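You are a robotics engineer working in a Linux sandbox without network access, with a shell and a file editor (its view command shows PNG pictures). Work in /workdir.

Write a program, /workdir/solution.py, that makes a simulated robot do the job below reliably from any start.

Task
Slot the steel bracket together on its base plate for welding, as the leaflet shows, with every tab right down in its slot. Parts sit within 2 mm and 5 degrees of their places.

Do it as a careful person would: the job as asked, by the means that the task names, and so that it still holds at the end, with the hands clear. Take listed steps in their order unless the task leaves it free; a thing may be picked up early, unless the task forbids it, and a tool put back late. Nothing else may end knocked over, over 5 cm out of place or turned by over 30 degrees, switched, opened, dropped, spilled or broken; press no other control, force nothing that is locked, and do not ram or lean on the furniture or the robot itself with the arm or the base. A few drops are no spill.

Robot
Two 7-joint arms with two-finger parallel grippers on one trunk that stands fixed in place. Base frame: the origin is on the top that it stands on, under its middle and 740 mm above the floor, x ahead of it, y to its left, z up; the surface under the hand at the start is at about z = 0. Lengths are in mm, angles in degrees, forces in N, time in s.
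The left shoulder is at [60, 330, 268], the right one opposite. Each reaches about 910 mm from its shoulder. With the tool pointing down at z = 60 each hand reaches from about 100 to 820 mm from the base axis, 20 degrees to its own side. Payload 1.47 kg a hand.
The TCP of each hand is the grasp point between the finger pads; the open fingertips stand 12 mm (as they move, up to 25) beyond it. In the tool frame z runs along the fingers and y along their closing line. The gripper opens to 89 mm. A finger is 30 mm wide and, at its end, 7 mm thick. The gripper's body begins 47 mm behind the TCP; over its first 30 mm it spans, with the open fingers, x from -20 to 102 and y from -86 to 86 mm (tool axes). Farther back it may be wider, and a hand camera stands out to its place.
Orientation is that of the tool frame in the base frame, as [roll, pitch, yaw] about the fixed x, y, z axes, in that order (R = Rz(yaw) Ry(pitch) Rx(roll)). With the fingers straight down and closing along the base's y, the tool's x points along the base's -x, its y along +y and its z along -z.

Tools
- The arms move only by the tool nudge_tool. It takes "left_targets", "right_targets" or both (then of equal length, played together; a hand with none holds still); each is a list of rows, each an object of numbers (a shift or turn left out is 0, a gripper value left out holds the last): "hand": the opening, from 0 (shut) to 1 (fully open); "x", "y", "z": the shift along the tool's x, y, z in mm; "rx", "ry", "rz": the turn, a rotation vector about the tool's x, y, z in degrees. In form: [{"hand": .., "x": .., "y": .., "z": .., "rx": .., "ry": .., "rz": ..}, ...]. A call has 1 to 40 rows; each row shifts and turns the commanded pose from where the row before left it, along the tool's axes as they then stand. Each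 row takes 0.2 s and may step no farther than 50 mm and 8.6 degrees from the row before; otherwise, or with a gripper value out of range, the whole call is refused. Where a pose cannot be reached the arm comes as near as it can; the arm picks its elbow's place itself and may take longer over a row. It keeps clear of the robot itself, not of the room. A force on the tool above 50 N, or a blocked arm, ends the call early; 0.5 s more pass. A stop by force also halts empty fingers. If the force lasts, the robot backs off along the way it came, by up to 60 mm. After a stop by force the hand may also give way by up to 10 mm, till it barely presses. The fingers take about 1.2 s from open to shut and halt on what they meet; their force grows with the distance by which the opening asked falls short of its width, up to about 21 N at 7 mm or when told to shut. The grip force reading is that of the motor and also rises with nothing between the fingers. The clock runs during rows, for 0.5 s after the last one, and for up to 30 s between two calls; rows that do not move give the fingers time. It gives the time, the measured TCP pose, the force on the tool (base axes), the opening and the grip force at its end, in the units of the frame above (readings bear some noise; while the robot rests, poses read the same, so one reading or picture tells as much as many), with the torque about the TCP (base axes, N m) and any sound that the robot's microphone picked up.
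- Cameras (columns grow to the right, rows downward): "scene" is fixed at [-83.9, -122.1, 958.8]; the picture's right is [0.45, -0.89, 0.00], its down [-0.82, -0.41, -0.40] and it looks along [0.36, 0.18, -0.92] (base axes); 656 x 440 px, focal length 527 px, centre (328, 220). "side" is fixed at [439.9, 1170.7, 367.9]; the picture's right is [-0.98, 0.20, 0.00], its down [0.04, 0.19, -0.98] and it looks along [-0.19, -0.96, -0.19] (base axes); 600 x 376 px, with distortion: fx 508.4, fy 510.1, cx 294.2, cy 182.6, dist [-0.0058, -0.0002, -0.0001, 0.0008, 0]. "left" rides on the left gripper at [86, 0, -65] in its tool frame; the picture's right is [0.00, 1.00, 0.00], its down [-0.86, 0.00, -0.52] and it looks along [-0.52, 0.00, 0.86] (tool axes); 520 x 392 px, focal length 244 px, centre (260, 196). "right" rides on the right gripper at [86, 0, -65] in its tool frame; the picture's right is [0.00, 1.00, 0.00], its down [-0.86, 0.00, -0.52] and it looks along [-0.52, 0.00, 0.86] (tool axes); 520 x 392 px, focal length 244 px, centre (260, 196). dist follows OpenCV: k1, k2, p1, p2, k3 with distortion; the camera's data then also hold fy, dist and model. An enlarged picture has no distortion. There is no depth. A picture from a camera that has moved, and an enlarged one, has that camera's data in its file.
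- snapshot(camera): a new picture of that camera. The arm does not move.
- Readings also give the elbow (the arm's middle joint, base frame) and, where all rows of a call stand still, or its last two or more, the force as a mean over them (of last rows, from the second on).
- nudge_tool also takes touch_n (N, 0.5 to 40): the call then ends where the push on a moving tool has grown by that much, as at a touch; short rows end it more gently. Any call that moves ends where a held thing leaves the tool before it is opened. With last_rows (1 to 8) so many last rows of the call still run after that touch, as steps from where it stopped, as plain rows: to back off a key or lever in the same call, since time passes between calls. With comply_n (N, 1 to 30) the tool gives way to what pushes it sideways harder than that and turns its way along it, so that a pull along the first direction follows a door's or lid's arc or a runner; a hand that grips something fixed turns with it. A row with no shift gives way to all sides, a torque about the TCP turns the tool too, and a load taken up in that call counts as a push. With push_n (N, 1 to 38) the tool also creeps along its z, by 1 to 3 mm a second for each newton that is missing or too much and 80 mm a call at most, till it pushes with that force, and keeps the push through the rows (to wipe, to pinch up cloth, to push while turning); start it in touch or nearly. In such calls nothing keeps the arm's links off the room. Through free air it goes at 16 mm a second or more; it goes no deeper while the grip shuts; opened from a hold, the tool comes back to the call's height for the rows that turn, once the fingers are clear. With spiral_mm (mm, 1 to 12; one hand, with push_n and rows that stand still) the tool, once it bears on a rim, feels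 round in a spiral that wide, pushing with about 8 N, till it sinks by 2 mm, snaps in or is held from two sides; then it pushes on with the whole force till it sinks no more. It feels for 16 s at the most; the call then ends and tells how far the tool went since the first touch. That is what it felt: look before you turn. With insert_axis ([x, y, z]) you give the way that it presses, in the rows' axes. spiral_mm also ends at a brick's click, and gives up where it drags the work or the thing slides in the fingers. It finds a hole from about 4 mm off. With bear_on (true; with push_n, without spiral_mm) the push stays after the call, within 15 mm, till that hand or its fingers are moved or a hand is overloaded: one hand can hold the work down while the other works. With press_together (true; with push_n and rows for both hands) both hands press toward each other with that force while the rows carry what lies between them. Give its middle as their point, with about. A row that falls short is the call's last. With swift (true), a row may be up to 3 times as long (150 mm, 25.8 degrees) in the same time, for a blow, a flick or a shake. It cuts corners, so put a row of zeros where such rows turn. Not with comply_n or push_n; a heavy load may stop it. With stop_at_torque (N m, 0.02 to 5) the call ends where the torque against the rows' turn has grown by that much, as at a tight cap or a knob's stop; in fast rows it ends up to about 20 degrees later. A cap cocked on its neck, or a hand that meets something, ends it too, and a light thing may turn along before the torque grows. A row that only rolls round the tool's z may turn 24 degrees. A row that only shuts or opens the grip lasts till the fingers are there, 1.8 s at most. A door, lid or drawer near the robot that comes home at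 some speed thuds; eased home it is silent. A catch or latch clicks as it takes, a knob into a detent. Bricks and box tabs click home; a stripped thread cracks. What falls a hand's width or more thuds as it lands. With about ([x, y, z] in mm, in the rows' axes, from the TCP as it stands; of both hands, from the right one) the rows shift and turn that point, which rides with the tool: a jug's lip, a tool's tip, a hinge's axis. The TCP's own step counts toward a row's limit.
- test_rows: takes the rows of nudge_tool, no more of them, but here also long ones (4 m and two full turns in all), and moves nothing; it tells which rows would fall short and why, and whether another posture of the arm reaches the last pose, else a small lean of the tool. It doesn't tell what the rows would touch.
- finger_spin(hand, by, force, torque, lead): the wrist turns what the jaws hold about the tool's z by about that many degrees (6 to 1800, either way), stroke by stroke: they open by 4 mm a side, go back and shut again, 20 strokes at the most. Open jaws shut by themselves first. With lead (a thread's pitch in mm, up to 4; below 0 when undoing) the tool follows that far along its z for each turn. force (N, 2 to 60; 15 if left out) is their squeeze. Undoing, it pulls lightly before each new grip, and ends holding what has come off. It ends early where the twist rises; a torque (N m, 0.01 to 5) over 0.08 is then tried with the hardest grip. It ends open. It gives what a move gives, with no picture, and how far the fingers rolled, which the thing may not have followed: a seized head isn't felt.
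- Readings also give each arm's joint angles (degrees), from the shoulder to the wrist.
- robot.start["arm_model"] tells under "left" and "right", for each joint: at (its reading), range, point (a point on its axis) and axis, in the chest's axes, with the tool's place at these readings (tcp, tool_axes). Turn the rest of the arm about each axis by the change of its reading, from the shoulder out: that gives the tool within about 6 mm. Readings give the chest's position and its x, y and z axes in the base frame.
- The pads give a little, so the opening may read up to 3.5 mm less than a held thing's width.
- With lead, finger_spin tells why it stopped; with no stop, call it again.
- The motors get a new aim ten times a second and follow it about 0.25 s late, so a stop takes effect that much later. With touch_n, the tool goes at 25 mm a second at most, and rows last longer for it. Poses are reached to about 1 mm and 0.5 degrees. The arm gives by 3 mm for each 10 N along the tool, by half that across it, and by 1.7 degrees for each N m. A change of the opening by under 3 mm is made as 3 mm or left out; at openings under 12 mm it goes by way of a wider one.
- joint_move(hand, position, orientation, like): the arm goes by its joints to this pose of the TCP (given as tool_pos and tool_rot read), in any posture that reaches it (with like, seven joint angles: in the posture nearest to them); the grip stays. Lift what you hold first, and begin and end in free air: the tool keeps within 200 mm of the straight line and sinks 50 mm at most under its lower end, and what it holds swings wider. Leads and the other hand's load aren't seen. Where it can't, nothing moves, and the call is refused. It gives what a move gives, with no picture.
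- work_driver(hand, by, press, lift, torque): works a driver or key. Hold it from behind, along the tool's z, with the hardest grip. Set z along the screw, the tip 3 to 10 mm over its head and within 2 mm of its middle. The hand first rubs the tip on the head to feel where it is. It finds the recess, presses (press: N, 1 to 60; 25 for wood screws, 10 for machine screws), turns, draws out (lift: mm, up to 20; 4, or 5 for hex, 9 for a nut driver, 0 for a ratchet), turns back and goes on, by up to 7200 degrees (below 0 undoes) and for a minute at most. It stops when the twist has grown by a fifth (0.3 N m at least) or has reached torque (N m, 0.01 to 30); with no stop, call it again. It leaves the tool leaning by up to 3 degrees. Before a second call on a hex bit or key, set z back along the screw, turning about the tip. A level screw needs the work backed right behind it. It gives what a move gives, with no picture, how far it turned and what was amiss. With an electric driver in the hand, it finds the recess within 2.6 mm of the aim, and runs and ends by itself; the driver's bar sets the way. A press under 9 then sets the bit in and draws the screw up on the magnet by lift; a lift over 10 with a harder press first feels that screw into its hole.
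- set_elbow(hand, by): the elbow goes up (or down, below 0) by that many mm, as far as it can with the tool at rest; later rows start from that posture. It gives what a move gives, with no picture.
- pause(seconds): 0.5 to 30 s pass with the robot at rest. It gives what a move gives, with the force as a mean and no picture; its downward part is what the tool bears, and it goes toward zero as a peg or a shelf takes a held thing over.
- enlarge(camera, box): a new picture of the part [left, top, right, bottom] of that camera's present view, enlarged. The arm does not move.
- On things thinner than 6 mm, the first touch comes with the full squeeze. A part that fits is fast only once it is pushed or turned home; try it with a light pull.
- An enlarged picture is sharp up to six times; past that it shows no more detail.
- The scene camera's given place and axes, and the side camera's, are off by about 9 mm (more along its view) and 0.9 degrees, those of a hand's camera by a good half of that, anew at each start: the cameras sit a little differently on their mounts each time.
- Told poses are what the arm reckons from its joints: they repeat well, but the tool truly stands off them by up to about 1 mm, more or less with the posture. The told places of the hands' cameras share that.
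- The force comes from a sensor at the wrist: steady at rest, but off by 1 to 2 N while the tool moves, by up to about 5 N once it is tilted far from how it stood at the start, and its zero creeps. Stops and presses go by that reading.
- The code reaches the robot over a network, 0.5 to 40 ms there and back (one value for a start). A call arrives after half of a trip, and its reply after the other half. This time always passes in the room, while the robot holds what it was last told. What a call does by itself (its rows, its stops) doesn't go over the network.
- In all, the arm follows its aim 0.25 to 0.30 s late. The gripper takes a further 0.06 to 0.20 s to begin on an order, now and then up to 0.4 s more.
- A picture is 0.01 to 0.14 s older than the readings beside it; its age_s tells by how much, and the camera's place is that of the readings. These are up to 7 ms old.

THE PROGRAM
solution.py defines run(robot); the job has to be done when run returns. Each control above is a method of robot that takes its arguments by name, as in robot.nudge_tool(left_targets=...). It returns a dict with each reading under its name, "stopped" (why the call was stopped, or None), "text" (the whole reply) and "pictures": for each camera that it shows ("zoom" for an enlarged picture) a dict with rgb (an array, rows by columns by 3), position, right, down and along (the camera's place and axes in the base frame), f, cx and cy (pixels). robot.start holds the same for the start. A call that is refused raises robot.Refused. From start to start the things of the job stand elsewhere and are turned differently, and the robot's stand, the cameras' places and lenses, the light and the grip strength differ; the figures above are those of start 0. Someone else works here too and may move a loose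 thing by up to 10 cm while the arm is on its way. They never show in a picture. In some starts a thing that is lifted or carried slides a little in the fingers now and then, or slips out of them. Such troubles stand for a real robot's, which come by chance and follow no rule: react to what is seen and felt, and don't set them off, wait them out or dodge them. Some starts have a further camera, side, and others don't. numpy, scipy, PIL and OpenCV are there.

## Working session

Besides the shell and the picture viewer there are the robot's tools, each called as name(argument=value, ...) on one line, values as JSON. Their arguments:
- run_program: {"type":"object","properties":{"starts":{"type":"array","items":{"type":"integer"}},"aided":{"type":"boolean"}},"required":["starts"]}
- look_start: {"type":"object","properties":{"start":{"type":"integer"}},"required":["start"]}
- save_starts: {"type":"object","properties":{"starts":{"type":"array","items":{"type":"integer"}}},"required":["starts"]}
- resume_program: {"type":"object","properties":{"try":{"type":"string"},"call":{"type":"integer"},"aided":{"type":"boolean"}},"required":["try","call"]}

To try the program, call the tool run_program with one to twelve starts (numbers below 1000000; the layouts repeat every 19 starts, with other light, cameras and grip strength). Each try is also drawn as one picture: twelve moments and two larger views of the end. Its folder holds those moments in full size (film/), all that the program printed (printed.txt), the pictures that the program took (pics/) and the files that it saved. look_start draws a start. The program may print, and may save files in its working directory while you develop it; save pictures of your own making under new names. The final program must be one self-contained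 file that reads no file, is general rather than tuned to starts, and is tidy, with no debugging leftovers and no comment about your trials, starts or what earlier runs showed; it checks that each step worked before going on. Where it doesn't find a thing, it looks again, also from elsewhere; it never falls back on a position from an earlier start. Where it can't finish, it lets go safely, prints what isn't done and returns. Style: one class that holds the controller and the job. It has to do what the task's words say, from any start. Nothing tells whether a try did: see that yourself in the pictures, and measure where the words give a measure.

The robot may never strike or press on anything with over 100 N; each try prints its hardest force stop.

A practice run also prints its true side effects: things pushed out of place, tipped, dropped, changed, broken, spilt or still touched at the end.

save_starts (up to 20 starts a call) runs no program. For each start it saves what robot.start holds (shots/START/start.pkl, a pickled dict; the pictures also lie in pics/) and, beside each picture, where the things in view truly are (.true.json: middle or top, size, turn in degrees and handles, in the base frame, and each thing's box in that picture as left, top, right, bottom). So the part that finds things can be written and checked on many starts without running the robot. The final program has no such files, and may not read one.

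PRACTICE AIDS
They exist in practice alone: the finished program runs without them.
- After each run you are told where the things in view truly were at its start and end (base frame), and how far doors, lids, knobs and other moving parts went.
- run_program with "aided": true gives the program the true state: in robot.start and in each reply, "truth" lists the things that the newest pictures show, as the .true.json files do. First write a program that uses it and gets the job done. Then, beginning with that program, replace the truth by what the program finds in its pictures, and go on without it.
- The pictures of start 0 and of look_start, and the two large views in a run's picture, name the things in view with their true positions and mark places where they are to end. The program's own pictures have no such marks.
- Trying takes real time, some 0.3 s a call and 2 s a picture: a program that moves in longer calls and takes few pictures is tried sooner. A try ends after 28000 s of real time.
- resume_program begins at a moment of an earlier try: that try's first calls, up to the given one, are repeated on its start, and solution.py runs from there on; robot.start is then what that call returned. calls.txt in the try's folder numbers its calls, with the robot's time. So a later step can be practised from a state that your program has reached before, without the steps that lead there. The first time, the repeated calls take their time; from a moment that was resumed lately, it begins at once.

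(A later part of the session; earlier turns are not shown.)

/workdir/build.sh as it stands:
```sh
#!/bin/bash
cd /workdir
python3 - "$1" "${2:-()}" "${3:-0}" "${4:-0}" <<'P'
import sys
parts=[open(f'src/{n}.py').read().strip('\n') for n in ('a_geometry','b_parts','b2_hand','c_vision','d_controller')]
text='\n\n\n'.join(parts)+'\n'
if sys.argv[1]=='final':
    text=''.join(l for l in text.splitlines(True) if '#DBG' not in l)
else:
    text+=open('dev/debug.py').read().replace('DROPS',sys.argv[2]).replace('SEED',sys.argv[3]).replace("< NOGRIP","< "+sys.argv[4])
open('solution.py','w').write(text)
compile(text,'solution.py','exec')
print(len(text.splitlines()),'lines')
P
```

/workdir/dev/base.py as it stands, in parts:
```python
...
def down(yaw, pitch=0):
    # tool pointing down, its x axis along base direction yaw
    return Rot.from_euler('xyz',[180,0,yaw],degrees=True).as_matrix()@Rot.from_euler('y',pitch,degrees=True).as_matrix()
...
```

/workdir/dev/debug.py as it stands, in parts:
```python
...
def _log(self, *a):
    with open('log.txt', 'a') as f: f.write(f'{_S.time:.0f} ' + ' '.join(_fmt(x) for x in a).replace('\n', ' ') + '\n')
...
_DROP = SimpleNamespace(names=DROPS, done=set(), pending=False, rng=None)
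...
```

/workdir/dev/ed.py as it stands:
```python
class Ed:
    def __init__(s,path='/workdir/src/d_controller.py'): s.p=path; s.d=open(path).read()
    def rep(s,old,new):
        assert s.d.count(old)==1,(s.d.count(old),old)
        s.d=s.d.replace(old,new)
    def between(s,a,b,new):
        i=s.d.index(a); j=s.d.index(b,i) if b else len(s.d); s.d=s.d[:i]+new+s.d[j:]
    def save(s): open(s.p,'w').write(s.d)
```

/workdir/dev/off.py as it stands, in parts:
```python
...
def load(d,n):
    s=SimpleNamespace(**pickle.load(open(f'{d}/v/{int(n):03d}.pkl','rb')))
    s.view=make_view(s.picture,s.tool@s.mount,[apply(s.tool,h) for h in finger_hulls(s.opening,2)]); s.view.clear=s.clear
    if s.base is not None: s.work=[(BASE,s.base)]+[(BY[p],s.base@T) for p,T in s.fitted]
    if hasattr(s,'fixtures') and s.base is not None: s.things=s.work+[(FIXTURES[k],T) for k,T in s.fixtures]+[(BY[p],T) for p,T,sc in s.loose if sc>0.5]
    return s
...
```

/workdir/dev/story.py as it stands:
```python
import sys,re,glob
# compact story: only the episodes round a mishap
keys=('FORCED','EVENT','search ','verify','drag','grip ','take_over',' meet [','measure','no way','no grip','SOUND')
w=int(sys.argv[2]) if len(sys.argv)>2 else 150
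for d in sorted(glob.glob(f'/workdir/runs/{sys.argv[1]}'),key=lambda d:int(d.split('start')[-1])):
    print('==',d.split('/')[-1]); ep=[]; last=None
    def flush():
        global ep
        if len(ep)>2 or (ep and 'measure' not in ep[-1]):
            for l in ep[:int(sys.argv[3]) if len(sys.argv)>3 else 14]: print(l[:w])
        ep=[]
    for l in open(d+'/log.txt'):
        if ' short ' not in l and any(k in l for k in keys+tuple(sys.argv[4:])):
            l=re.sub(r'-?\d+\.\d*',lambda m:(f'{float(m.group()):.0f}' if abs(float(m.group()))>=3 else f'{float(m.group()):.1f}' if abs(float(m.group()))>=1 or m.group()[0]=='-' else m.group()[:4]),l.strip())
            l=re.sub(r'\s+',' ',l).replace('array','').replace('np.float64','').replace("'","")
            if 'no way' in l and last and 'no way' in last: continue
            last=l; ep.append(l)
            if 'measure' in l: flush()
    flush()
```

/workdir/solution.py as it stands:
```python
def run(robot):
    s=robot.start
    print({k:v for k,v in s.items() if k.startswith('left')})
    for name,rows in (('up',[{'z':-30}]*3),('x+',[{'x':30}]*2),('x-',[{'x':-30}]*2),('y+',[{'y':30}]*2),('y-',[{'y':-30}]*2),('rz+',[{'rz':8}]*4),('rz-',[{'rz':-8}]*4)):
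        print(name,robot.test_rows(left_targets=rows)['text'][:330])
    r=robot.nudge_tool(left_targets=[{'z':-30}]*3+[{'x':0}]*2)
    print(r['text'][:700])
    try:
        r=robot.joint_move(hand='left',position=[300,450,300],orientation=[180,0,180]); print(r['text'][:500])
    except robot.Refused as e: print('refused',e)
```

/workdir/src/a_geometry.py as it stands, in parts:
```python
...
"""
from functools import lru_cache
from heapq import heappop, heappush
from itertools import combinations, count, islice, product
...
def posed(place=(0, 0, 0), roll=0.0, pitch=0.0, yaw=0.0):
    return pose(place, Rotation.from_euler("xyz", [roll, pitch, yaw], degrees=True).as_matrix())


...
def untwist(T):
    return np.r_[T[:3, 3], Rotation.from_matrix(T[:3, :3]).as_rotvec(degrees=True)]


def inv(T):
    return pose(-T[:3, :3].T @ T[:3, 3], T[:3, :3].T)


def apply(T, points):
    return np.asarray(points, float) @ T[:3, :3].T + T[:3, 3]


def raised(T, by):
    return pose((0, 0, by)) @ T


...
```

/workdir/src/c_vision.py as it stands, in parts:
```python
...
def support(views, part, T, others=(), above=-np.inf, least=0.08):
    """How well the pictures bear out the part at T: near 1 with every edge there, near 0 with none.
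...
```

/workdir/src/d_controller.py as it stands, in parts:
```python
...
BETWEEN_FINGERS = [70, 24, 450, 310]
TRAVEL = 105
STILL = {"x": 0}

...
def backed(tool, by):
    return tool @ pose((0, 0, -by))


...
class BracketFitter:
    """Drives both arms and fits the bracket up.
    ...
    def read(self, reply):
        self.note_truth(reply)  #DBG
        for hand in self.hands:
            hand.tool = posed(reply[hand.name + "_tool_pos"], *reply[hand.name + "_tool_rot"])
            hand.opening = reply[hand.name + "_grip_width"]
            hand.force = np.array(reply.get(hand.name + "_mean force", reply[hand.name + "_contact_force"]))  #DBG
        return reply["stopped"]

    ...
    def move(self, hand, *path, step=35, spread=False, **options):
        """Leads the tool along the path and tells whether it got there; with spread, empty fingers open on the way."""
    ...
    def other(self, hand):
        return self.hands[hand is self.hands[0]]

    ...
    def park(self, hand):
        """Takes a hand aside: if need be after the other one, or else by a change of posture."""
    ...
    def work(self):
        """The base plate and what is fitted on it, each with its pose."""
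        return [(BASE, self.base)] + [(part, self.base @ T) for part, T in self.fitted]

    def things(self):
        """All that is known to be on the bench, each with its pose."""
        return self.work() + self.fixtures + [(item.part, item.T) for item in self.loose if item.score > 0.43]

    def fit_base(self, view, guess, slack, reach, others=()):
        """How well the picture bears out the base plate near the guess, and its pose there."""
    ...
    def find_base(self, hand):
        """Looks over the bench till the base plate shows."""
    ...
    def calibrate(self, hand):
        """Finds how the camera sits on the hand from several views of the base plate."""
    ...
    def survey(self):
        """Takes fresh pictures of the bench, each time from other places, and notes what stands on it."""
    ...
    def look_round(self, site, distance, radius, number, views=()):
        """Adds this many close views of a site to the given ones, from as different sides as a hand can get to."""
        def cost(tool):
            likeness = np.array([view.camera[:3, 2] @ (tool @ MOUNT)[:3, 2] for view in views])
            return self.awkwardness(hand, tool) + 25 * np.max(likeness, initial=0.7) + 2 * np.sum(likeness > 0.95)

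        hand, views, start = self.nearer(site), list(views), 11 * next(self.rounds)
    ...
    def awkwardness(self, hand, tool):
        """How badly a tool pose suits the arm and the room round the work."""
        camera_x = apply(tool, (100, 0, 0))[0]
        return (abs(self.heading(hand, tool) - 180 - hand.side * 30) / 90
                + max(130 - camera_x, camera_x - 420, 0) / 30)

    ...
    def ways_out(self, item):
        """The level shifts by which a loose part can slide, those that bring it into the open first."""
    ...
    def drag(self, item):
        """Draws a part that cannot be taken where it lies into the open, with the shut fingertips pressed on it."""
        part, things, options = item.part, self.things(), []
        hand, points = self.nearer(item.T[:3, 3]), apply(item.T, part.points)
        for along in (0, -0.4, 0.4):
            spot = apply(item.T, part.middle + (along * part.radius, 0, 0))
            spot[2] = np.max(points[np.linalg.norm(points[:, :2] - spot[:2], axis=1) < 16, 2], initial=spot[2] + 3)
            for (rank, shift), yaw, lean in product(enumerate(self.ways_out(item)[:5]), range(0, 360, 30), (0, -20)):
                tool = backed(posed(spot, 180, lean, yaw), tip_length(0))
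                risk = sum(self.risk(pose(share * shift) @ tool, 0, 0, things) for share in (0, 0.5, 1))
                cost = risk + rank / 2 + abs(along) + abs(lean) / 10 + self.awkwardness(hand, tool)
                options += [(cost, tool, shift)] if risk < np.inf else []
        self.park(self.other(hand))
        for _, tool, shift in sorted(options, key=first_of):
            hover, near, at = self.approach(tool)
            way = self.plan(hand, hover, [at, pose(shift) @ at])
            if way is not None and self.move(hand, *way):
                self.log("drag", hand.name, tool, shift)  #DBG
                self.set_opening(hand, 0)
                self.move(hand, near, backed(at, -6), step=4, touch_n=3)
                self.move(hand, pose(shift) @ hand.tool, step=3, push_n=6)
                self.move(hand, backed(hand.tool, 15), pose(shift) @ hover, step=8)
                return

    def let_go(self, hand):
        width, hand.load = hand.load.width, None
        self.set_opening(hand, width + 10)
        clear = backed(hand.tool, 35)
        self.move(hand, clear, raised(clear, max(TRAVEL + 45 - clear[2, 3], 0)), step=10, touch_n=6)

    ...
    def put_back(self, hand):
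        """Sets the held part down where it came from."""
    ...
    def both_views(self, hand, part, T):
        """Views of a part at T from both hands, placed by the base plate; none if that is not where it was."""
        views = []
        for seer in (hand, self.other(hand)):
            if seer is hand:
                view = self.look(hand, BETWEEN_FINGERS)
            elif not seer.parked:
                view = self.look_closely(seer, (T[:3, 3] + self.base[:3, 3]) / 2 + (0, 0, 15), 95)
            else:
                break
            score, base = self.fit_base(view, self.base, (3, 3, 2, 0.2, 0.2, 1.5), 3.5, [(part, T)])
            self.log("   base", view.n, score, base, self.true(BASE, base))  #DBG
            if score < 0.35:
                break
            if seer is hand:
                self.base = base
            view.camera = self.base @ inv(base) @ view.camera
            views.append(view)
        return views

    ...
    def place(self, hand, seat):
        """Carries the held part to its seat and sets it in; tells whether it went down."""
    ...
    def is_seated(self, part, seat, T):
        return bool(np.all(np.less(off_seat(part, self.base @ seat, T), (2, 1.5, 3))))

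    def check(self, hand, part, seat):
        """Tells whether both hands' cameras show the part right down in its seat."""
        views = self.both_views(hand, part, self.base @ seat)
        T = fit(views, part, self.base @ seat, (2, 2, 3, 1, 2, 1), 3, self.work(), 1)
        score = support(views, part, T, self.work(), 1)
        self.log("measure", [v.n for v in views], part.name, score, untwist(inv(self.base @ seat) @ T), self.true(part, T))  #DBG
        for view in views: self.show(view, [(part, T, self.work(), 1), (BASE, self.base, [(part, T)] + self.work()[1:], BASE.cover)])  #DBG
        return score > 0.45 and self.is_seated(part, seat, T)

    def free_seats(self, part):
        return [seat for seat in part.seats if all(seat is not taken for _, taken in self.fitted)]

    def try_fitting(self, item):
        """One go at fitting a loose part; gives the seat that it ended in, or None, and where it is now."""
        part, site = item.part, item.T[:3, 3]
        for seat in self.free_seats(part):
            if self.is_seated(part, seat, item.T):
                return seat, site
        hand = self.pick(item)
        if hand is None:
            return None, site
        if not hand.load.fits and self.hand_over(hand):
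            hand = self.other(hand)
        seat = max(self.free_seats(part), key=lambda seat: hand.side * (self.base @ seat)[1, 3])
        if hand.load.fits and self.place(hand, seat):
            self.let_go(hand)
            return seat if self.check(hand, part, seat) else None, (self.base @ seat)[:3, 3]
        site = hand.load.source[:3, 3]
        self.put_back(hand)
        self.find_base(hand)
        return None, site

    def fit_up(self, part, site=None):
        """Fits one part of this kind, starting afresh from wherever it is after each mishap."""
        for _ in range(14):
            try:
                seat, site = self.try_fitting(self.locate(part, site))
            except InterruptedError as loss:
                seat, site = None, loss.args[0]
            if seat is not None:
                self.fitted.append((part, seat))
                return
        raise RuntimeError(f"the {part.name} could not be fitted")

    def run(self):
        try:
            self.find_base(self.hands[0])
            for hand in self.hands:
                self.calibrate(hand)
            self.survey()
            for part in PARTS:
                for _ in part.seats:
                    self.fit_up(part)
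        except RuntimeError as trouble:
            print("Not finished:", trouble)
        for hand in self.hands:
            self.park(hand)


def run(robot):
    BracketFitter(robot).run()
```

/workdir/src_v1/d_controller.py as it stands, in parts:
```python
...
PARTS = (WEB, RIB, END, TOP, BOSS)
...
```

```bash
cd /workdir && cp -r src src_v2 && python3 - <<'P'
import sys; sys.path.insert(0,'dev')
from ed import Ed
e=Ed()
e.rep('''TRAVEL = 105
''','''COLUMNS = np.array([(0, 0), (60, 330), (60, -330)])
TRAVEL = 105
''')
e.rep('''            return self.awkwardness(hand, tool) + 25 * np.max(likeness, initial=0.7) + 2 * np.sum(likeness > 0.95)
''','''            crowding = max(200 - np.linalg.norm(COLUMNS - backed(tool, 100)[:2, 3], axis=1).min(), 0)
            return (self.awkwardness(hand, tool) + crowding / 15
                    + 25 * np.max(likeness, initial=0.7) + 2 * np.sum(likeness > 0.95))
''')
e.rep('''            if score < 0.35:
                break
''','''            if score < 0.3:
                break
''')
e.rep('''        part, things, options = item.part, self.things(), []
''','''        part, things, shifts, options = item.part, self.things(), self.ways_out(item)[:5], []
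''')
e.rep("enumerate(self.ways_out(item)[:5])","enumerate(shifts)")
e.between('    def check(self, hand, part, seat):','    def free_seats','''    def shows_seated(self, views, part, seat):
        """Tells whether the views show the part right down in its seat."""
        others = [(BASE, self.base)] + [(other, self.base @ at) for other, at in self.fitted if at is not seat]
        T = fit(views, part, self.base @ seat, (2, 2, 3, 1, 2, 1), 3, others, 1)
        score = support(views, part, T, others, 1)
        self.log("measure", [v.n for v in views], part.name, score, untwist(inv(self.base @ seat) @ T), self.true(part, T))  #DBG
        for view in views: self.show(view, [(part, T, others, 1), (BASE, self.base, [(part, T)] + others[1:], BASE.cover)])  #DBG
        return score > 0.45 and self.is_seated(part, seat, T)

''')
e.rep('''            return seat if self.check(hand, part, seat) else None, (self.base @ seat)[:3, 3]
''','''            seated = self.shows_seated(self.both_views(hand, part, self.base @ seat), part, seat)
            return seat if seated else None, (self.base @ seat)[:3, 3]
''')
e.between('    def run(self):','def run(robot)','''    def inspect(self):
        """Looks the whole bracket over from three sides; a part that has come out of its seat counts as not fitted."""
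        views = self.look_round(apply(self.base, (0, 0, 30)), 300, 115, 3)
        for view in views:
            base = self.fit_base(view, self.base, (3, 3, 2, 0.2, 0.2, 1.5), 3.5)[1]
            view.camera = self.base @ inv(base) @ view.camera
        self.fitted = [(part, seat) for part, seat in self.fitted if self.shows_seated(views, part, seat)]

    def withdraw(self, hand):
        """Sets down what the hand still holds and takes it clear of the work."""
        try:
            with suppress(InterruptedError):
                if hand.load:
                    self.put_back(hand)
            self.park(hand)
        except (RuntimeError, self.robot.Refused) as trouble:
            print(f"The {hand.name} hand is not clear:", trouble)

    def run(self):
        try:
            self.find_base(self.hands[0])
            for hand in self.hands:
                self.calibrate(hand)
            self.survey()
            for part in PARTS:
                for _ in part.seats:
                    self.fit_up(part)
            self.inspect()
        except (RuntimeError, self.robot.Refused) as trouble:
            print("Stopped:", trouble)
        for hand in sorted(self.hands, key=lambda hand: hand.load is not None):
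            self.withdraw(hand)
        undone = [part.name for part in PARTS for _ in self.free_seats(part)]
        print("Not done: " + ", ".join(undone) if undone else "The bracket is fitted up, every part right down.")


''')
e.save()
g=Ed('/workdir/src/a_geometry.py')
g.rep("from functools import lru_cache\n","from contextlib import suppress\nfrom functools import lru_cache\n")
g.save()
P
./build.sh dev "()" 0 0
```

```text
1573 lines
```

run_program(starts=[2,6,8,21], aided=true)

```text
start 2: the program ran to its end; ended at 762 s after 391 calls; force stops 0; side effects: none; picture: runs/019_start2/film.png
truly, at the start (base frame, mm): slotted base plate middle [284.0, 95.0, 5.0], turned -91.0 degrees; long web middle [310.0, 265.0, 40.0], turned 0.0 degrees; cross rib middle [310.0, 315.0, 44.0], turned 0.0 degrees; end plate middle [310.0, 365.0, 29.0], turned 0.0 degrees; cross rib middle [310.0, -65.0, 44.0], turned 0.0 degrees; end plate middle [310.0, -115.0, 29.0], turned 0.0 degrees; top plate middle [357.0, -196.0, 16.0], turned -1.0 degrees; round boss middle [121.0, 74.0, 15.0], turned 91.0 degrees; leaflet middle [589.0, 35.0, 133.0], turned -87.0 degrees; parts bin middle [650.0, -370.0, 35.0], turned -87.0 degrees; arc screen middle [830.0, 100.0, 194.0], turned 0.0 degrees
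truly, at the end (base frame, mm): slotted base plate middle [284.0, 94.0, 5.0], turned -91.0 degrees; long web middle [284.0, 95.0, 35.0], turned 89.0 degrees; cross rib middle [284.0, 120.0, 39.0], turned -1.0 degrees; end plate middle [283.0, 21.0, 24.0], turned -1.0 degrees; cross rib middle [283.0, 69.0, 39.0], turned 0.0 degrees; end plate middle [285.0, 168.0, 24.0], turned -1.0 degrees; top plate middle [283.0, 95.0, 74.0], turned -91.0 degrees; round boss middle [284.0, 94.0, 86.0], turned 14.0 degrees
The bracket is fitted up, every part right down.

start 6: the program ran to its end; ended at 771 s after 432 calls; force stops 0; side effects: none; picture: runs/019_start6/film.png
truly, at the start (base frame, mm): slotted base plate middle [238.0, 86.0, 5.0], turned -25.0 degrees; long web middle [310.0, 265.0, 40.0], turned 0.0 degrees; cross rib middle [310.0, 315.0, 44.0], turned 0.0 degrees; end plate middle [310.0, 365.0, 29.0], turned 0.0 degrees; cross rib middle [310.0, -65.0, 44.0], turned 0.0 degrees; end plate middle [310.0, -115.0, 29.0], turned 0.0 degrees; top plate middle [350.0, -200.0, 16.0], turned 0.0 degrees; round boss middle [366.0, -322.0, 15.0], turned -57.0 degrees; leaflet middle [556.0, 71.0, 133.0], turned -81.0 degrees; parts bin middle [650.0, -370.0, 35.0], turned -87.0 degrees
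truly, at the end (base frame, mm): slotted base plate middle [238.0, 86.0, 5.0], turned -25.0 degrees; long web middle [238.0, 86.0, 35.0], turned -25.0 degrees; cross rib middle [215.0, 97.0, 39.0], turned 65.0 degrees; end plate middle [171.0, 118.0, 24.0], turned 64.0 degrees; cross rib middle [260.0, 75.0, 39.0], turned -115.0 degrees; end plate middle [305.0, 55.0, 24.0], turned -115.0 degrees; top plate middle [238.0, 86.0, 74.0], turned -26.0 degrees; round boss middle [237.0, 87.0, 86.0], turned -63.0 degrees
The bracket is fitted up, every part right down.

start 8: the program ran to its end; ended at 669 s after 389 calls; force stops 0; side effects: none; picture: runs/019_start8/film.png
truly, at the start (base frame, mm): slotted base plate middle [213.0, 45.0, 5.0], turned -16.0 degrees; long web middle [260.0, 215.0, 40.0], turned 0.0 degrees; cross rib middle [260.0, 265.0, 44.0], turned 0.0 degrees; end plate middle [260.0, 315.0, 29.0], turned 0.0 degrees; cross rib middle [260.0, -115.0, 44.0], turned 0.0 degrees; end plate middle [260.0, -165.0, 29.0], turned 0.0 degrees; top plate middle [298.0, -245.0, 16.0], turned 0.0 degrees; round boss middle [151.0, -227.0, 15.0], turned 101.0 degrees; leaflet middle [555.0, -40.0, 133.0], turned -89.0 degrees; arc screen middle [780.0, 50.0, 194.0], turned 0.0 degrees; parts bin middle [600.0, -420.0, 35.0], turned -87.0 degrees
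truly, at the end (base frame, mm): slotted base plate middle [213.0, 45.0, 5.0], turned -16.0 degrees; long web middle [214.0, 45.0, 35.0], turned -16.0 degrees; cross rib middle [189.0, 52.0, 39.0], turned 74.0 degrees; end plate middle [143.0, 65.0, 24.0], turned 73.0 degrees; cross rib middle [237.0, 38.0, 39.0], turned -106.0 degrees; end plate middle [284.0, 24.0, 24.0], turned -106.0 degrees; top plate middle [213.0, 45.0, 74.0], turned -16.0 degrees; round boss middle [213.0, 45.0, 86.0], turned 163.0 degrees; parts bin middle [600.0, -420.0, 35.0], turned -87.0 degrees; parts bin middle [600.0, 520.0, 35.0], turned -93.0 degrees
The bracket is fitted up, every part right down.

start 21: the program ran to its end; ended at 623 s after 317 calls; force stops 0; side effects: none; picture: runs/019_start21/film.png
truly, at the start (base frame, mm): slotted base plate middle [284.0, 95.0, 5.0], turned -91.0 degrees; long web middle [310.0, 265.0, 40.0], turned 0.0 degrees; cross rib middle [310.0, 315.0, 44.0], turned 0.0 degrees; end plate middle [310.0, 365.0, 29.0], turned 0.0 degrees; cross rib middle [310.0, -65.0, 44.0], turned 0.0 degrees; end plate middle [310.0, -115.0, 29.0], turned 0.0 degrees; top plate middle [357.0, -196.0, 16.0], turned -1.0 degrees; round boss middle [121.0, 74.0, 15.0], turned 91.0 degrees; leaflet middle [589.0, 35.0, 133.0], turned -87.0 degrees
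truly, at the end (base frame, mm): slotted base plate middle [284.0, 95.0, 5.0], turned -91.0 degrees; long web middle [284.0, 95.0, 35.0], turned 89.0 degrees; cross rib middle [285.0, 120.0, 39.0], turned -1.0 degrees; end plate middle [285.0, 168.0, 24.0], turned -1.0 degrees; cross rib middle [284.0, 70.0, 39.0], turned -1.0 degrees; end plate middle [282.0, 21.0, 24.0], turned -1.0 degrees; top plate middle [284.0, 95.0, 74.0], turned -91.0 degrees; round boss middle [284.0, 94.0, 86.0], turned 16.0 degrees
The bracket is fitted up, every part right down.
```

```bash
cd /workdir && python3 dev/summ.py 019 | cut -c1-200; for d in runs/019*; do echo $d; grep -c bumped $d/log.txt; grep measure $d/log.txt | tail -7 | cut -c1-130; done; python3 dev/story.py '019_*' 140 12 bumped
```

```text
019_start2 confirm [0.67, 0.67, 0.68] base [0.69, 0.71] held [0.63, 0.63, 0.66] touches 0 spirals 0 noway 0 cal ['0.68', '0.86']
      338    play right 10  [ 312.2   -3.5  143.1 -179.8    0.   179.4] [ 0.1 -0.8  0. ] 0.00 stopped in row 6 (right hand): the held thing left the tool; the commanded pose is now the measured one
      406    play right 5  [ 306.    16.8  144.8 -179.9   -0.1  179.9] [-0.1 -0.7  0.3] 0.00 stopped in row 2 (right hand): the held thing left the tool; the commanded pose is now the measured one
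      338 SOUND heard thud
      340 EVENT ('long web', [284.0, 94.0, 35.0], 89.0, 0) ('cross rib', [284.0, 119.0, 39.0], -1.0, 0) ('cross rib', [284.0, 69.0, 39.0], 0.0, 0) ('end plate', [287.0, -18.0, 23.0], 1.0, 0)
      406 SOUND heard thud
      407 EVENT ('long web', [284.0, 94.0, 35.0], 89.0, 0) ('cross rib', [284.0, 119.0, 39.0], -1.0, 0) ('cross rib', [284.0, 69.0, 39.0], 0.0, 0) ('end plate', [284.0, 3.0, 33.0], 0.0, 0)
      slide 183 24 cross rib 0.74 -0.34 -26.21 0.16 err 1
      slide 643 84 top plate 0.66 -0.03 -5.66 0.27 err 1
019_start6 confirm [0.01, 0.65, 0.66] base [0.64, 0.64] held [0.64, 0.65, 0.65] touches 2 spirals 0 noway 0 cal ['0.97', '2.02']
      164    play right 14  [331.9 -65.2 134.5 180.   -0.3 179.9] [-0.3 -0.2 -0.2] 0.00 stopped in row 9 (right hand): the held thing left the tool; the commanded pose is now the measured one
      589    play right 15  [ 365.8 -322.1   73.3  179.9    0.1  150.5] [-0.2 -0.2 -0.2] 0.00 stopped in row 6 (right hand): the held thing left the tool; the commanded pose is now the measured one
      165 EVENT ('cross rib', [336.0, -62.0, 44.0], 0.0, 5) ('end plate', [310.0, -115.0, 29.0], 0.0, 0)
      591 EVENT ('round boss', [365.0, -321.0, 15.0], -55.0, 0)
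019_start8 confirm [0.66, 0.67, 0.68] base [0.68, 0.7] held [0.58, 0.58, 0.63] touches 4 spirals 0 noway 0 cal ['0.63', '0.96']
      326    play right 14  [ 283.  -165.1  111.3  180.     0.   179.9] [-0.4 -0.2 -0.1] 0.00 stopped in row 8 (right hand): the held thing left the tool; the commanded pose is now the measured one
      328 EVENT ('end plate', [284.0, -165.0, 29.0], 0.0, 0) ('top plate', [298.0, -245.0, 16.0], 0.0, 0)
      slide 200 30 cross rib 0.64 -0.76 -2.9 1.09 err 1
019_start21 confirm [0.64, 0.66, 0.67] base [0.74, 0.74] held [0.65, 0.66, 0.66] touches 4 spirals 1 noway 0 cal ['0.86', '0.80']
      slide 432 57 end plate 0.74 -1.14 -2.23 4.24 err 0
runs/019_start2
0
754 measure [99, 100, 101] long web 0.61 [-0.3  -0.42 -0.12 -0.25  0.3   0.18] (1, array([-0.07, -0.8 ,  0.77]), 0.6, 0)
754 measure [99, 100, 101] cross rib 0.65 [ 0.15  0.04 -0.59 -0.07  0.46  0.37] (0, array([-0.01,  0.3 ,  0.1 ]), -0.2, 0)
754 measure [99, 100, 101] cross rib 0.67 [-0.1  -0.01 -0.85 -0.05  0.69 -0.21] (0, array([-0.4 , -0.64, -0.26]), 0.3, 0)
754 measure [99, 100, 101] end plate 0.73 [-0.27  0.37 -0.18 -0.09 -0.05 -0.07] (0, array([-0.4 , -0.07, -0.44]), 0.4, 0)
754 measure [99, 100, 101] end plate 0.66 [-0.06 -0.56 -0.32 -0.73 -0.35  0.05] (0, array([ 0.08, -0.28, -0.28]), 0.5, 0)
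754 measure [99, 100, 101] top plate 0.72 [ 0.08  0.37 -0.16 -0.65  0.06  0.02] (0, array([ 0.17, -0.47, -0.03]), 0.5, 0)
754 measure [99, 100, 101] round boss 0.91 [-0.29  0.12 -0.25 -0.13  0.02  0.05] (1, array([-0.56,  0.18, -0.96]), 75.5, 0)
runs/019_start21
0
619 measure [81, 82, 83] long web 0.73 [-0.04 -0.53 -0.41 -0.34 -0.55  0.03] (0, array([-0.14, -0.45,  0.25]), 0.1, 0)
619 measure [81, 82, 83] cross rib 0.70 [-0.25 -0.08 -0.96 -0.22 -0.35  0.25] (0, array([-0.49, -0.19, -0.52]), 0.3, 0)
619 measure [81, 82, 83] cross rib 0.70 [-0.44 -0.12 -0.47 -0.17 -0.18  0.29] (0, array([-0.57, -0.14, -0.09]), 0.3, 0)
619 measure [81, 82, 83] end plate 0.72 [ 0.34 -1.21 -0.17 -1.31 -0.2  -0.11] (0, array([-0.01,  0.74, -0.43]), -0.1, 0)
619 measure [81, 82, 83] end plate 0.75 [-0.05  0.47 -0.07 -0.04 -0.19 -0.02] (0, array([-0.21,  0.33, -0.49]), 0.0, 0)
619 measure [81, 82, 83] top plate 0.80 [ 0.03  0.13 -0.14 -0.5  -0.15 -0.28] (0, array([-0.68, -0.09, -0.23]), -0.2, 0)
619 measure [81, 82, 83] round boss 0.93 [-0.19  0.05  0.07 -0.5  -0.32  0.05] (1, array([-0.64,  0.67, -0.87]), 73.1, 0)
runs/019_start6
0
766 measure [107, 108, 109] long web 0.62 [-0.35 -0.19 -0.81 -0.1   0.86  0.1 ] (0, array([-0.52,  0.12, -0.09]), -0.3, 0)
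766 measure [107, 108, 109] cross rib 0.72 [ 0.14 -0.   -0.47 -0.18 -0.14 -0.25] (0, array([0.06, 0.12, 0.01]), -0.7, 0)
766 measure [107, 108, 109] cross rib 0.73 [ 0.22 -0.06 -0.49 -0.11 -0.11  0.04] (0, array([-0.21, -0.45, -0.02]), -0.4, 0)
766 measure [107, 108, 109] end plate 0.71 [-0.48 -0.64 -0.19 -0.3  -0.08  0.05] (1, array([-1.01, -0.09, -0.45]), -0.4, 0)
766 measure [107, 108, 109] end plate 0.68 [ 0.51  0.71 -0.11  0.85 -0.62 -0.07] (0, array([-0.07, -0.76, -0.4 ]), 0.5, 0)
766 measure [107, 108, 109] top plate 0.74 [ 0.39 -0.25 -0.31 -0.1   0.17 -0.32] (0, array([-0.87,  0.27, -0.33]), 0.2, 0)
766 measure [107, 108, 109] round boss 0.92 [ 0.5  -0.12 -0.14  0.24  0.44  0.  ] (1, array([-0.07, -0.79, -1.02]), 37.6, 0)
runs/019_start8
0
664 measure [91, 92, 93] long web 0.60 [-0.32 -0.22 -0.48 -0.24  0.42  0.23] (0, array([-0.69, -0.41,  0.35]), -0.4, 0)
664 measure [91, 92, 93] cross rib 0.68 [-0.06 -0.   -0.49 -0.1  -0.15 -0.12] (0, array([ 0.2 , -0.51,  0.08]), -0.7, 0)
664 measure [91, 92, 93] cross rib 0.71 [-0.06  0.05 -0.74  0.07 -0.03  0.05] (0, array([ 0.24, -0.27, -0.14]), -0.6, 0)
664 measure [91, 92, 93] end plate 0.70 [ 0.14 -0.16 -0.18 -0.46 -0.26 -0.11] (0, array([-0.01, -0.67, -0.4 ]), -0.7, 0)
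664 measure [91, 92, 93] end plate 0.71 [ 0.82  0.65 -0.09  0.62 -0.83  0.21] (0, array([-0.46, -0.05, -0.19]), 0.6, 0)
664 measure [91, 92, 93] top plate 0.72 [ 0.52 -0.16 -0.46  0.17  0.21  0.08] (0, array([-0.29, -0.23, -0.37]), -0.5, 0)
664 measure [91, 92, 93] round boss 0.92 [ 0.36  0.1  -0.14  0.    0.3   0.03] (1, array([-0.24, -0.54, -0.91]), 0.4, 0)
== 019_start2
316 grip right [ 333 -115 52 180 0. -180] tips [23 -0.0 13] 6 24 True cost 0.56 beyond 0
338 SOUND heard thud
338 play right 10 {touch_n: 5} [ 312 -4 143 -180 0. 179] [ 0.1 -0.8 0. ] 0.00 stopped in row 6 (right hand): the held thing left the tool; t
340 EVENT (long web, [284, 94, 35], 89, 0) (cross rib, [284, 119, 39], -1.0, 0) (cross rib, [284, 69, 39], 0.0, 0) (end plate, [287, -18, 23
352 search 50 3 end plate 0.60 [287 -19 8 -0.2 -0.0 1.0 ] [289 -3 15 ] (1, ([ 0.48, -0.7, -0.8]), 0.0, 0)
382 verify 53 3 end plate 0.69 [287 -18 8 -0.2 0.21 1.5] [287 -19 22] (1, ([ 0.06, -0.4, -0.9]), 0.5, 0)
382 grip right [ 310 -18 46 -180 -0.2 -179] tips [23 -0.0 13] 6 24 True cost 0.35 beyond 0
406 SOUND heard thud
406 play right 5 {touch_n: 5} [ 306 17 145 -180 -0.1 180] [-0.1 -0.7 0.3] 0.00 stopped in row 2 (right hand): the held thing left the tool; 
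407 EVENT (long web, [284, 94, 35], 89, 0) (cross rib, [284, 119, 39], -1.0, 0) (cross rib, [284, 69, 39], 0.0, 0) (end plate, [284, 3, 33],
427 search 58 3 end plate 0.61 [284 4 18 0.35 0.09 0.4 ] [283 17 15 ] (1, ([ 0.35, 0.62, -0.8]), 0.4, 0)
453 verify 61 3 end plate 0.65 [284 4 19 0.26 0.16 0.04] [284 4 32] (0, ([ 0.33, 0.52, -0.6]), 0.0, 0)
453 grip left [ 307 3 56 180 -0.2 -180] tips [23 -0.0 13] 6 24 True cost 0.33 beyond 0
513 measure [70, 71] end plate 0.75 [-0.5 0.55 -0.0 0.28 0.15 -0.1] (0, ([-0.2, -0.3, -0.2]), 0.3, 0)
== 019_start6
165 EVENT (cross rib, [336, -62, 44], 0.0, 5) (end plate, [310, -115, 29], 0.0, 0)
176 search 24 3 cross rib 0.61 [ 336 -65 15 5 0.05 -180] [310 -65 15 ] (0, ([-0.3, -0.3, 0.29]), 0.3, 5)
204 verify 27 3 cross rib 0.66 [ 336 -65 15 5 0.24 -180] [336 -62 44] (0, ([-0.4, -0.2, 0.54]), 0.2, 5)
204 grip right [ 358 -60 69 -175 0.24 -180] tips [-23 0. 29] 6 24 True cost 0.38 beyond 0
272 measure [40, 41] cross rib 0.64 [-0.2 -0.1 -0.5 -0.1 0.16 0.04] (0, ([0.15, 0.04, 0.04]), -0.4, 0)
591 EVENT (round boss, [365, -321, 15], -55, 0)
603 search 85 3 round boss 0.82 [ 359 -321 9 10 -15 146] [ 365 -322 15 ] (3, ([-4, 0.23, 0.48]), 21, 0)
626 verify 88 3 round boss 0.78 [ 366 -321 7 0.07 -0.3 -0.0] [ 361 -321 15] (1, ([ 0.48, -0.0, -1.0]), 55, 0)
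626 grip right [ 365 -321 34 180 0.27 150] tips [0. 0. 3] 32 44 True cost 0.00 beyond 0
660 search 93 3 round boss 0.78 [ 273 -310 7 -0.3 0.15 1.2] [ 366 -321 15 ] (1, ([-0.2, -0.6, -0.9]), 58, 0)
681 verify 96 3 round boss 0.79 [ 273 -309 7 -0.5 -0.4 -9] [ 273 -310 14] (0, ([-0.1, -0.4, -0.9]), 48, 0)
681 grip right [ 273 -309 35 -180 0.5 156] tips [0. 0. 3] 32 44 True cost 0.07 beyond 0
742 measure [105, 106] round boss 0.86 [ 0.77 -0.3 0.39 0. -0.2 -0.1] (0, ([-0.2, -0.6, -0.5]), 38, 0)
== 019_start8
328 EVENT (end plate, [284, -165, 29], 0.0, 0) (top plate, [298, -245, 16], 0.0, 0)
340 search 50 3 end plate 0.68 [ 283 -165 15 -1.2 0.37 0. ] [ 259 -165 15 ] (0, ([-0.7, 0.17, -0.2]), 0.0, 0)
365 verify 53 3 end plate 0.73 [ 283 -165 15 -0.1 0.11 -0.1] [ 283 -165 29] (0, ([-0.7, 0.43, -0.6]), -0.1, 0)
365 grip right [ 306 -165 52 -180 -0.1 180] tips [23 -0.0 13] 6 24 True cost 0.67 beyond 0
426 measure [62, 63] end plate 0.73 [ 0.19 -0.1 0. -0.2 -0.2 0.2 ] (0, ([ 0.18, -0.4, -0.3]), -0.4, 0)
== 019_start21
```

```bash
cd /workdir && python3 - <<'P'
import sys; sys.path.insert(0,'dev')
from ed import Ed
e=Ed()
e.between('        if hand.load.fits and self.place(hand, seat):','    def fit_up','''        for _ in range(2 if hand.load.fits else 0):
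            if self.place(hand, seat):
                self.let_go(hand)
                seated = self.shows_seated(self.both_views(hand, part, self.base @ seat), part, seat)
                return seat if seated else None, (self.base @ seat)[:3, 3]
            self.log("place failed", hand.tool)  #DBG
            self.move(hand, raised(hand.tool, 40), step=4, touch_n=20)
            self.find_base(self.other(hand))
        site = hand.load.source[:3, 3]
        self.put_back(hand)
        return None, site

''')
e.save()
open('dev/debug.py','a').write('''
_place = BracketFitter.place
_SHIFTED = {}
def _pl(self, hand, seat):
    key = len(self.fitted)
    if _DROP.rng is not None and MOVES:
        if key not in _SHIFTED:
            _SHIFTED[key] = _DROP.rng.choice(3, p=[0.4, 0.45, 0.15])
        if _SHIFTED[key] > 0:
            _SHIFTED[key] -= 1
            d, a = _DROP.rng.choice([5, 8, 12, 25, 50, 100]), _DROP.rng.choice([0, 90, 180, 270, _DROP.rng.uniform(0, 360), _DROP.rng.uniform(0, 360)])
            yaw = _DROP.rng.choice([0, 0, 4, -10])
            self.base = self.base @ posed(apply(posed(yaw=a), (d, 0, 0)), yaw=yaw)
            _log(self, 'FORCED base shift', d, a, yaw)
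    return _place(self, hand, seat)
BracketFitter.place = _pl
''')
s=open('build.sh').read()
s=s.replace('"${4:-0}" <<','"${4:-0}" "${5:-0}" <<').replace('''"< "+sys.argv[4])''','''"< "+sys.argv[4]).replace("MOVES",sys.argv[5])''')
open('build.sh','w').write(s)
P
./build.sh dev "()" 0 0 1
```

```text
1592 lines
```

run_program(starts=[0,3,13,16], aided=true)

```text
start 0: the program ran to its end; ended at 902 s after 455 calls; force stops 0; side effects: none; picture: runs/020_start0/film.png
truly, at the start (base frame, mm): slotted base plate middle [199.0, 29.0, 5.0], turned 83.0 degrees; long web middle [260.0, 215.0, 40.0], turned 0.0 degrees; cross rib middle [260.0, 265.0, 44.0], turned 0.0 degrees; end plate middle [260.0, 315.0, 29.0], turned 0.0 degrees; cross rib middle [260.0, -115.0, 44.0], turned 0.0 degrees; end plate middle [260.0, -165.0, 29.0], turned 0.0 degrees; top plate middle [300.0, -247.0, 16.0], turned -6.0 degrees; round boss middle [87.0, -220.0, 15.0], turned 50.0 degrees; leaflet middle [548.0, 167.0, 133.0], turned -88.0 degrees; parts bin middle [600.0, -420.0, 35.0], turned -87.0 degrees; arc screen middle [780.0, 50.0, 194.0], turned 0.0 degrees
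truly, at the end (base frame, mm): slotted base plate middle [199.0, 29.0, 5.0], turned 83.0 degrees; long web middle [199.0, 29.0, 35.0], turned 83.0 degrees; cross rib middle [203.0, 53.0, 39.0], turned -7.0 degrees; end plate middle [209.0, 101.0, 24.0], turned -7.0 degrees; cross rib middle [196.0, 4.0, 39.0], turned -7.0 degrees; end plate middle [190.0, -44.0, 24.0], turned -7.0 degrees; top plate middle [199.0, 29.0, 74.0], turned -97.0 degrees; round boss middle [199.0, 29.0, 86.0], turned 115.0 degrees; parts bin middle [600.0, -420.0, 35.0], turned -87.0 degrees; parts bin middle [600.0, 520.0, 35.0], turned -93.0 degrees; leaflet middle [548.0, 167.0, 133.0], turned -88.0 degrees
The bracket is fitted up, every part right down.

start 3: the program ran to its end; ended at 989 s after 497 calls; force stops 0; side effects: none; picture: runs/020_start3/film.png
truly, at the start (base frame, mm): slotted base plate middle [310.0, 112.0, 5.0], turned 124.0 degrees; long web middle [310.0, 265.0, 40.0], turned 0.0 degrees; cross rib middle [310.0, 315.0, 44.0], turned 0.0 degrees; end plate middle [310.0, 365.0, 29.0], turned 0.0 degrees; cross rib middle [310.0, -65.0, 44.0], turned 0.0 degrees; end plate middle [310.0, -115.0, 29.0], turned 0.0 degrees; top plate middle [359.0, -201.0, 16.0], turned -1.0 degrees; round boss middle [159.0, -216.0, 15.0], turned -166.0 degrees; leaflet middle [577.0, 41.0, 133.0], turned -83.0 degrees; parts bin middle [650.0, 570.0, 35.0], turned -93.0 degrees; arc screen middle [830.0, 100.0, 194.0], turned 0.0 degrees
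truly, at the end (base frame, mm): slotted base plate middle [310.0, 112.0, 5.0], turned 124.0 degrees; long web middle [310.0, 112.0, 35.0], turned 124.0 degrees; cross rib middle [296.0, 133.0, 39.0], turned 34.0 degrees; end plate middle [268.0, 173.0, 24.0], turned 34.0 degrees; cross rib middle [324.0, 92.0, 39.0], turned 34.0 degrees; end plate middle [352.0, 52.0, 24.0], turned 34.0 degrees; top plate middle [310.0, 113.0, 74.0], turned -56.0 degrees; round boss middle [310.0, 113.0, 86.0], turned -116.0 degrees
The bracket is fitted up, every part right down.

start 13: the program ran to its end; ended at 1200 s after 601 calls; force stops 0; side effects: none; picture: runs/020_start13/film.png
truly, at the start (base frame, mm): slotted base plate middle [260.0, 79.0, 5.0], turned -56.0 degrees; long web middle [260.0, 215.0, 40.0], turned 0.0 degrees; cross rib middle [260.0, 265.0, 44.0], turned 0.0 degrees; end plate middle [260.0, 315.0, 29.0], turned 0.0 degrees; cross rib middle [260.0, -115.0, 44.0], turned 0.0 degrees; end plate middle [260.0, -165.0, 29.0], turned 0.0 degrees; top plate middle [300.0, -250.0, 16.0], turned 0.0 degrees; round boss middle [136.0, -180.0, 15.0], turned -166.0 degrees; leaflet middle [533.0, 9.0, 133.0], turned -89.0 degrees; parts bin middle [600.0, -420.0, 35.0], turned -87.0 degrees; arc screen middle [780.0, 50.0, 194.0], turned 0.0 degrees; parts bin middle [600.0, 520.0, 35.0], turned -93.0 degrees
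truly, at the end (base frame, mm): slotted base plate middle [260.0, 79.0, 5.0], turned -56.0 degrees; long web middle [260.0, 79.0, 35.0], turned 124.0 degrees; cross rib middle [246.0, 99.0, 39.0], turned 34.0 degrees; end plate middle [219.0, 140.0, 24.0], turned 34.0 degrees; cross rib middle [274.0, 58.0, 39.0], turned 34.0 degrees; end plate middle [301.0, 18.0, 24.0], turned 34.0 degrees; top plate middle [260.0, 79.0, 74.0], turned -56.0 degrees; round boss middle [260.0, 79.0, 86.0], turned -101.0 degrees; parts bin middle [600.0, -420.0, 35.0], turned -87.0 degrees; parts bin middle [600.0, 520.0, 35.0], turned -93.0 degrees
The bracket is fitted up, every part right down.

start 16: the program ran to its end; ended at 2034 s after 991 calls; force stops 0; side effects: none; picture: runs/020_start16/film.png
truly, at the start (base frame, mm): slotted base plate middle [276.0, 18.0, 5.0], turned -12.0 degrees; long web middle [260.0, 215.0, 40.0], turned 0.0 degrees; cross rib middle [260.0, 265.0, 44.0], turned 0.0 degrees; end plate middle [260.0, 315.0, 29.0], turned 0.0 degrees; cross rib middle [260.0, -115.0, 44.0], turned 0.0 degrees; end plate middle [260.0, -165.0, 29.0], turned 0.0 degrees; top plate middle [300.0, -250.0, 16.0], turned 0.0 degrees; round boss middle [266.0, -317.0, 15.0], turned -165.0 degrees; leaflet middle [544.0, 115.0, 133.0], turned -85.0 degrees; arc screen middle [780.0, 50.0, 194.0], turned 0.0 degrees; parts bin middle [600.0, -420.0, 35.0], turned -87.0 degrees
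truly, at the end (base frame, mm): slotted base plate middle [276.0, 18.0, 5.0], turned -12.0 degrees; long web middle [276.0, 18.0, 35.0], turned -12.0 degrees; cross rib middle [252.0, 23.0, 39.0], turned 78.0 degrees; end plate middle [204.0, 34.0, 24.0], turned 77.0 degrees; cross rib middle [300.0, 13.0, 39.0], turned -102.0 degrees; end plate middle [348.0, 3.0, 24.0], turned -103.0 degrees; top plate middle [276.0, 18.0, 74.0], turned -12.0 degrees; round boss middle [276.0, 18.0, 86.0], turned -11.0 degrees; parts bin middle [600.0, -420.0, 35.0], turned -87.0 degrees
The bracket is fitted up, every part right down.
```

```bash
cd /workdir; for d in runs/020*; do echo $d; grep -E "FORCED|place failed|   base |search_base|EVENT|measure" $d/log.txt | awk '/FORCED/{n=4} n>0{print; n--}' | sed -E 's/\[[^]]*\]//g; s/\(.*//' | tr -s ' ' | tr '\n' '|' | cut -c1-1500; echo; done; python3 dev/summ.py 020 | cut -c1-170 | grep -v SOUND
```

```text
runs/020_start0
97 FORCED base shift 5 0.00 4|115 base 15 0.89 |115 base 16 0.84 |122 base 17 0.94 |166 FORCED base shift 8 36.57 4|182 base 24 0.16 |182 place failed |199 search_base 25 0.79 |611 FORCED base shift 8 180.00 4|632 base 79 0.16 |632 place failed |649 search_base 80 0.69 |

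runs/020_start13
96 FORCED base shift 8 341.63 -10|114 base 15 0.18 |114 place failed |132 search_base 16 0.77 |396 FORCED base shift 8 180.00 -10|414 base 48 0.11 |414 place failed |430 search_base 49 0.72 |612 FORCED base shift 12 0.00 0|633 base 72 0.35 |633 base 73 0.36 |638 base 74 0.30 |852 FORCED base shift 50 306.30 0|868 base 96 -0.06 |868 place failed |884 search_base 97 0.71 |

runs/020_start16
97 FORCED base shift 12 0.00 0|102 play left 13 {'touch_n': 5} 0.00 stopped in row 5 |103 EVENT |171 FORCED base shift 50 75.69 0|176 play left 12 {'touch_n': 5} 0.00 stopped in row 5 |177 EVENT |259 base 31 0.03 |472 FORCED base shift 25 270.00 0|490 base 51 0.24 |490 place failed |509 search_base 52 0.70 |704 FORCED base shift 8 180.00 4|723 base 75 0.20 |723 place failed |740 search_base 76 0.71 |928 FORCED base shift 100 180.00 4|949 base 99 0.12 |949 place failed |967 search_base 100 0.67 |1146 FORCED base shift 25 0.00 -10|1166 base 119 0.10 |1166 place failed |1182 search_base 120 0.69 |1182 FORCED base shift 12 180.00 0|1182 place failed |1191 search_base 121 0.67 |1298 base 130 0.75 |1347 FORCED base shift 8 270.00 4|1368 base 139 0.26 |1368 place failed |1386 search_base 140 0.62 |1631 FORCED base shift 5 90.00 -10|1635 play right 19 {'touch_n': 5} 0.00 stopped in row 4 |1636 EVENT|1697 search_base 176 0.56 |

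runs/020_start3
175 FORCED base shift 5 201.49 0|194 base 24 0.85 |194 base 25 0.81 |198 base 26 0.83 |259 FORCED base shift 50 83.28 -10|278 base 37 0.07 |278 place failed |294 search_base 38 0.72 |492 FORCED base shift 25 224.29 -10|511 base 61 0.02 |511 place failed |527 search_base 62 0.73 |608 FORCED base shift 12 0.00 4|628 base 72 0.17 |628 place failed |648 search_base 73 0.67 |

020_start0 confirm [0.62, 0.63, 0.63] base [0.16, 0.16] held [0.65, 0.65, 0.65] touches 1 spirals 0 noway 0 cal ['0.68', '0.64']
020_start3 confirm [0.65, 0.66, 0.66] base [0.02, 0.07] held [0.64, 0.64, 0.64] touches 2 spirals 0 noway 0 cal ['0.76', '2.09']
020_start13 confirm [0.64, 0.65, 0.65] base [-0.06, 0.11] held [0.56, 0.63, 0.65] touches 9 spirals 2 noway 0 cal ['1.99', '0.79']
020_start16 confirm [0.0, 0.39, 0.39] base [0.03, 0.1] held [0.54, 0.6, 0.62] touches 6 spirals 2 noway 0 cal ['1.41', '1.48']
      102    play left 13  [261.8 133.4 163.8 179.9   0.4 174.9] [ 0.2 -0.3 -0.1] 0.00 stopped in row 5 (left hand): the held thing left the tool; the commanded pose is n
      176    play left 12  [251.5  65.1 164.4 179.6   0.3 171.8] [-0.4  0.2 -0.1] 0.00 stopped in row 5 (left hand): the held thing left the tool; the commanded pose is n
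      1635    play right 19  [ 195.  -219.5  133.2  179.7   15.6   77.7] [-0.3 -0.1 -0.7] 0.00 stopped in row 4 (right hand): the held thing left the tool; the commanded 
      103 EVENT ('long web', [261.0, 146.0, 34.0], -5.0, 0)
      177 EVENT ('long web', [252.0, 78.0, 44.0], -8.0, 0)
      1636 EVENT
      slide 634 62 cross rib 0.65 -4.85 -5.49 8.21 err 0
```

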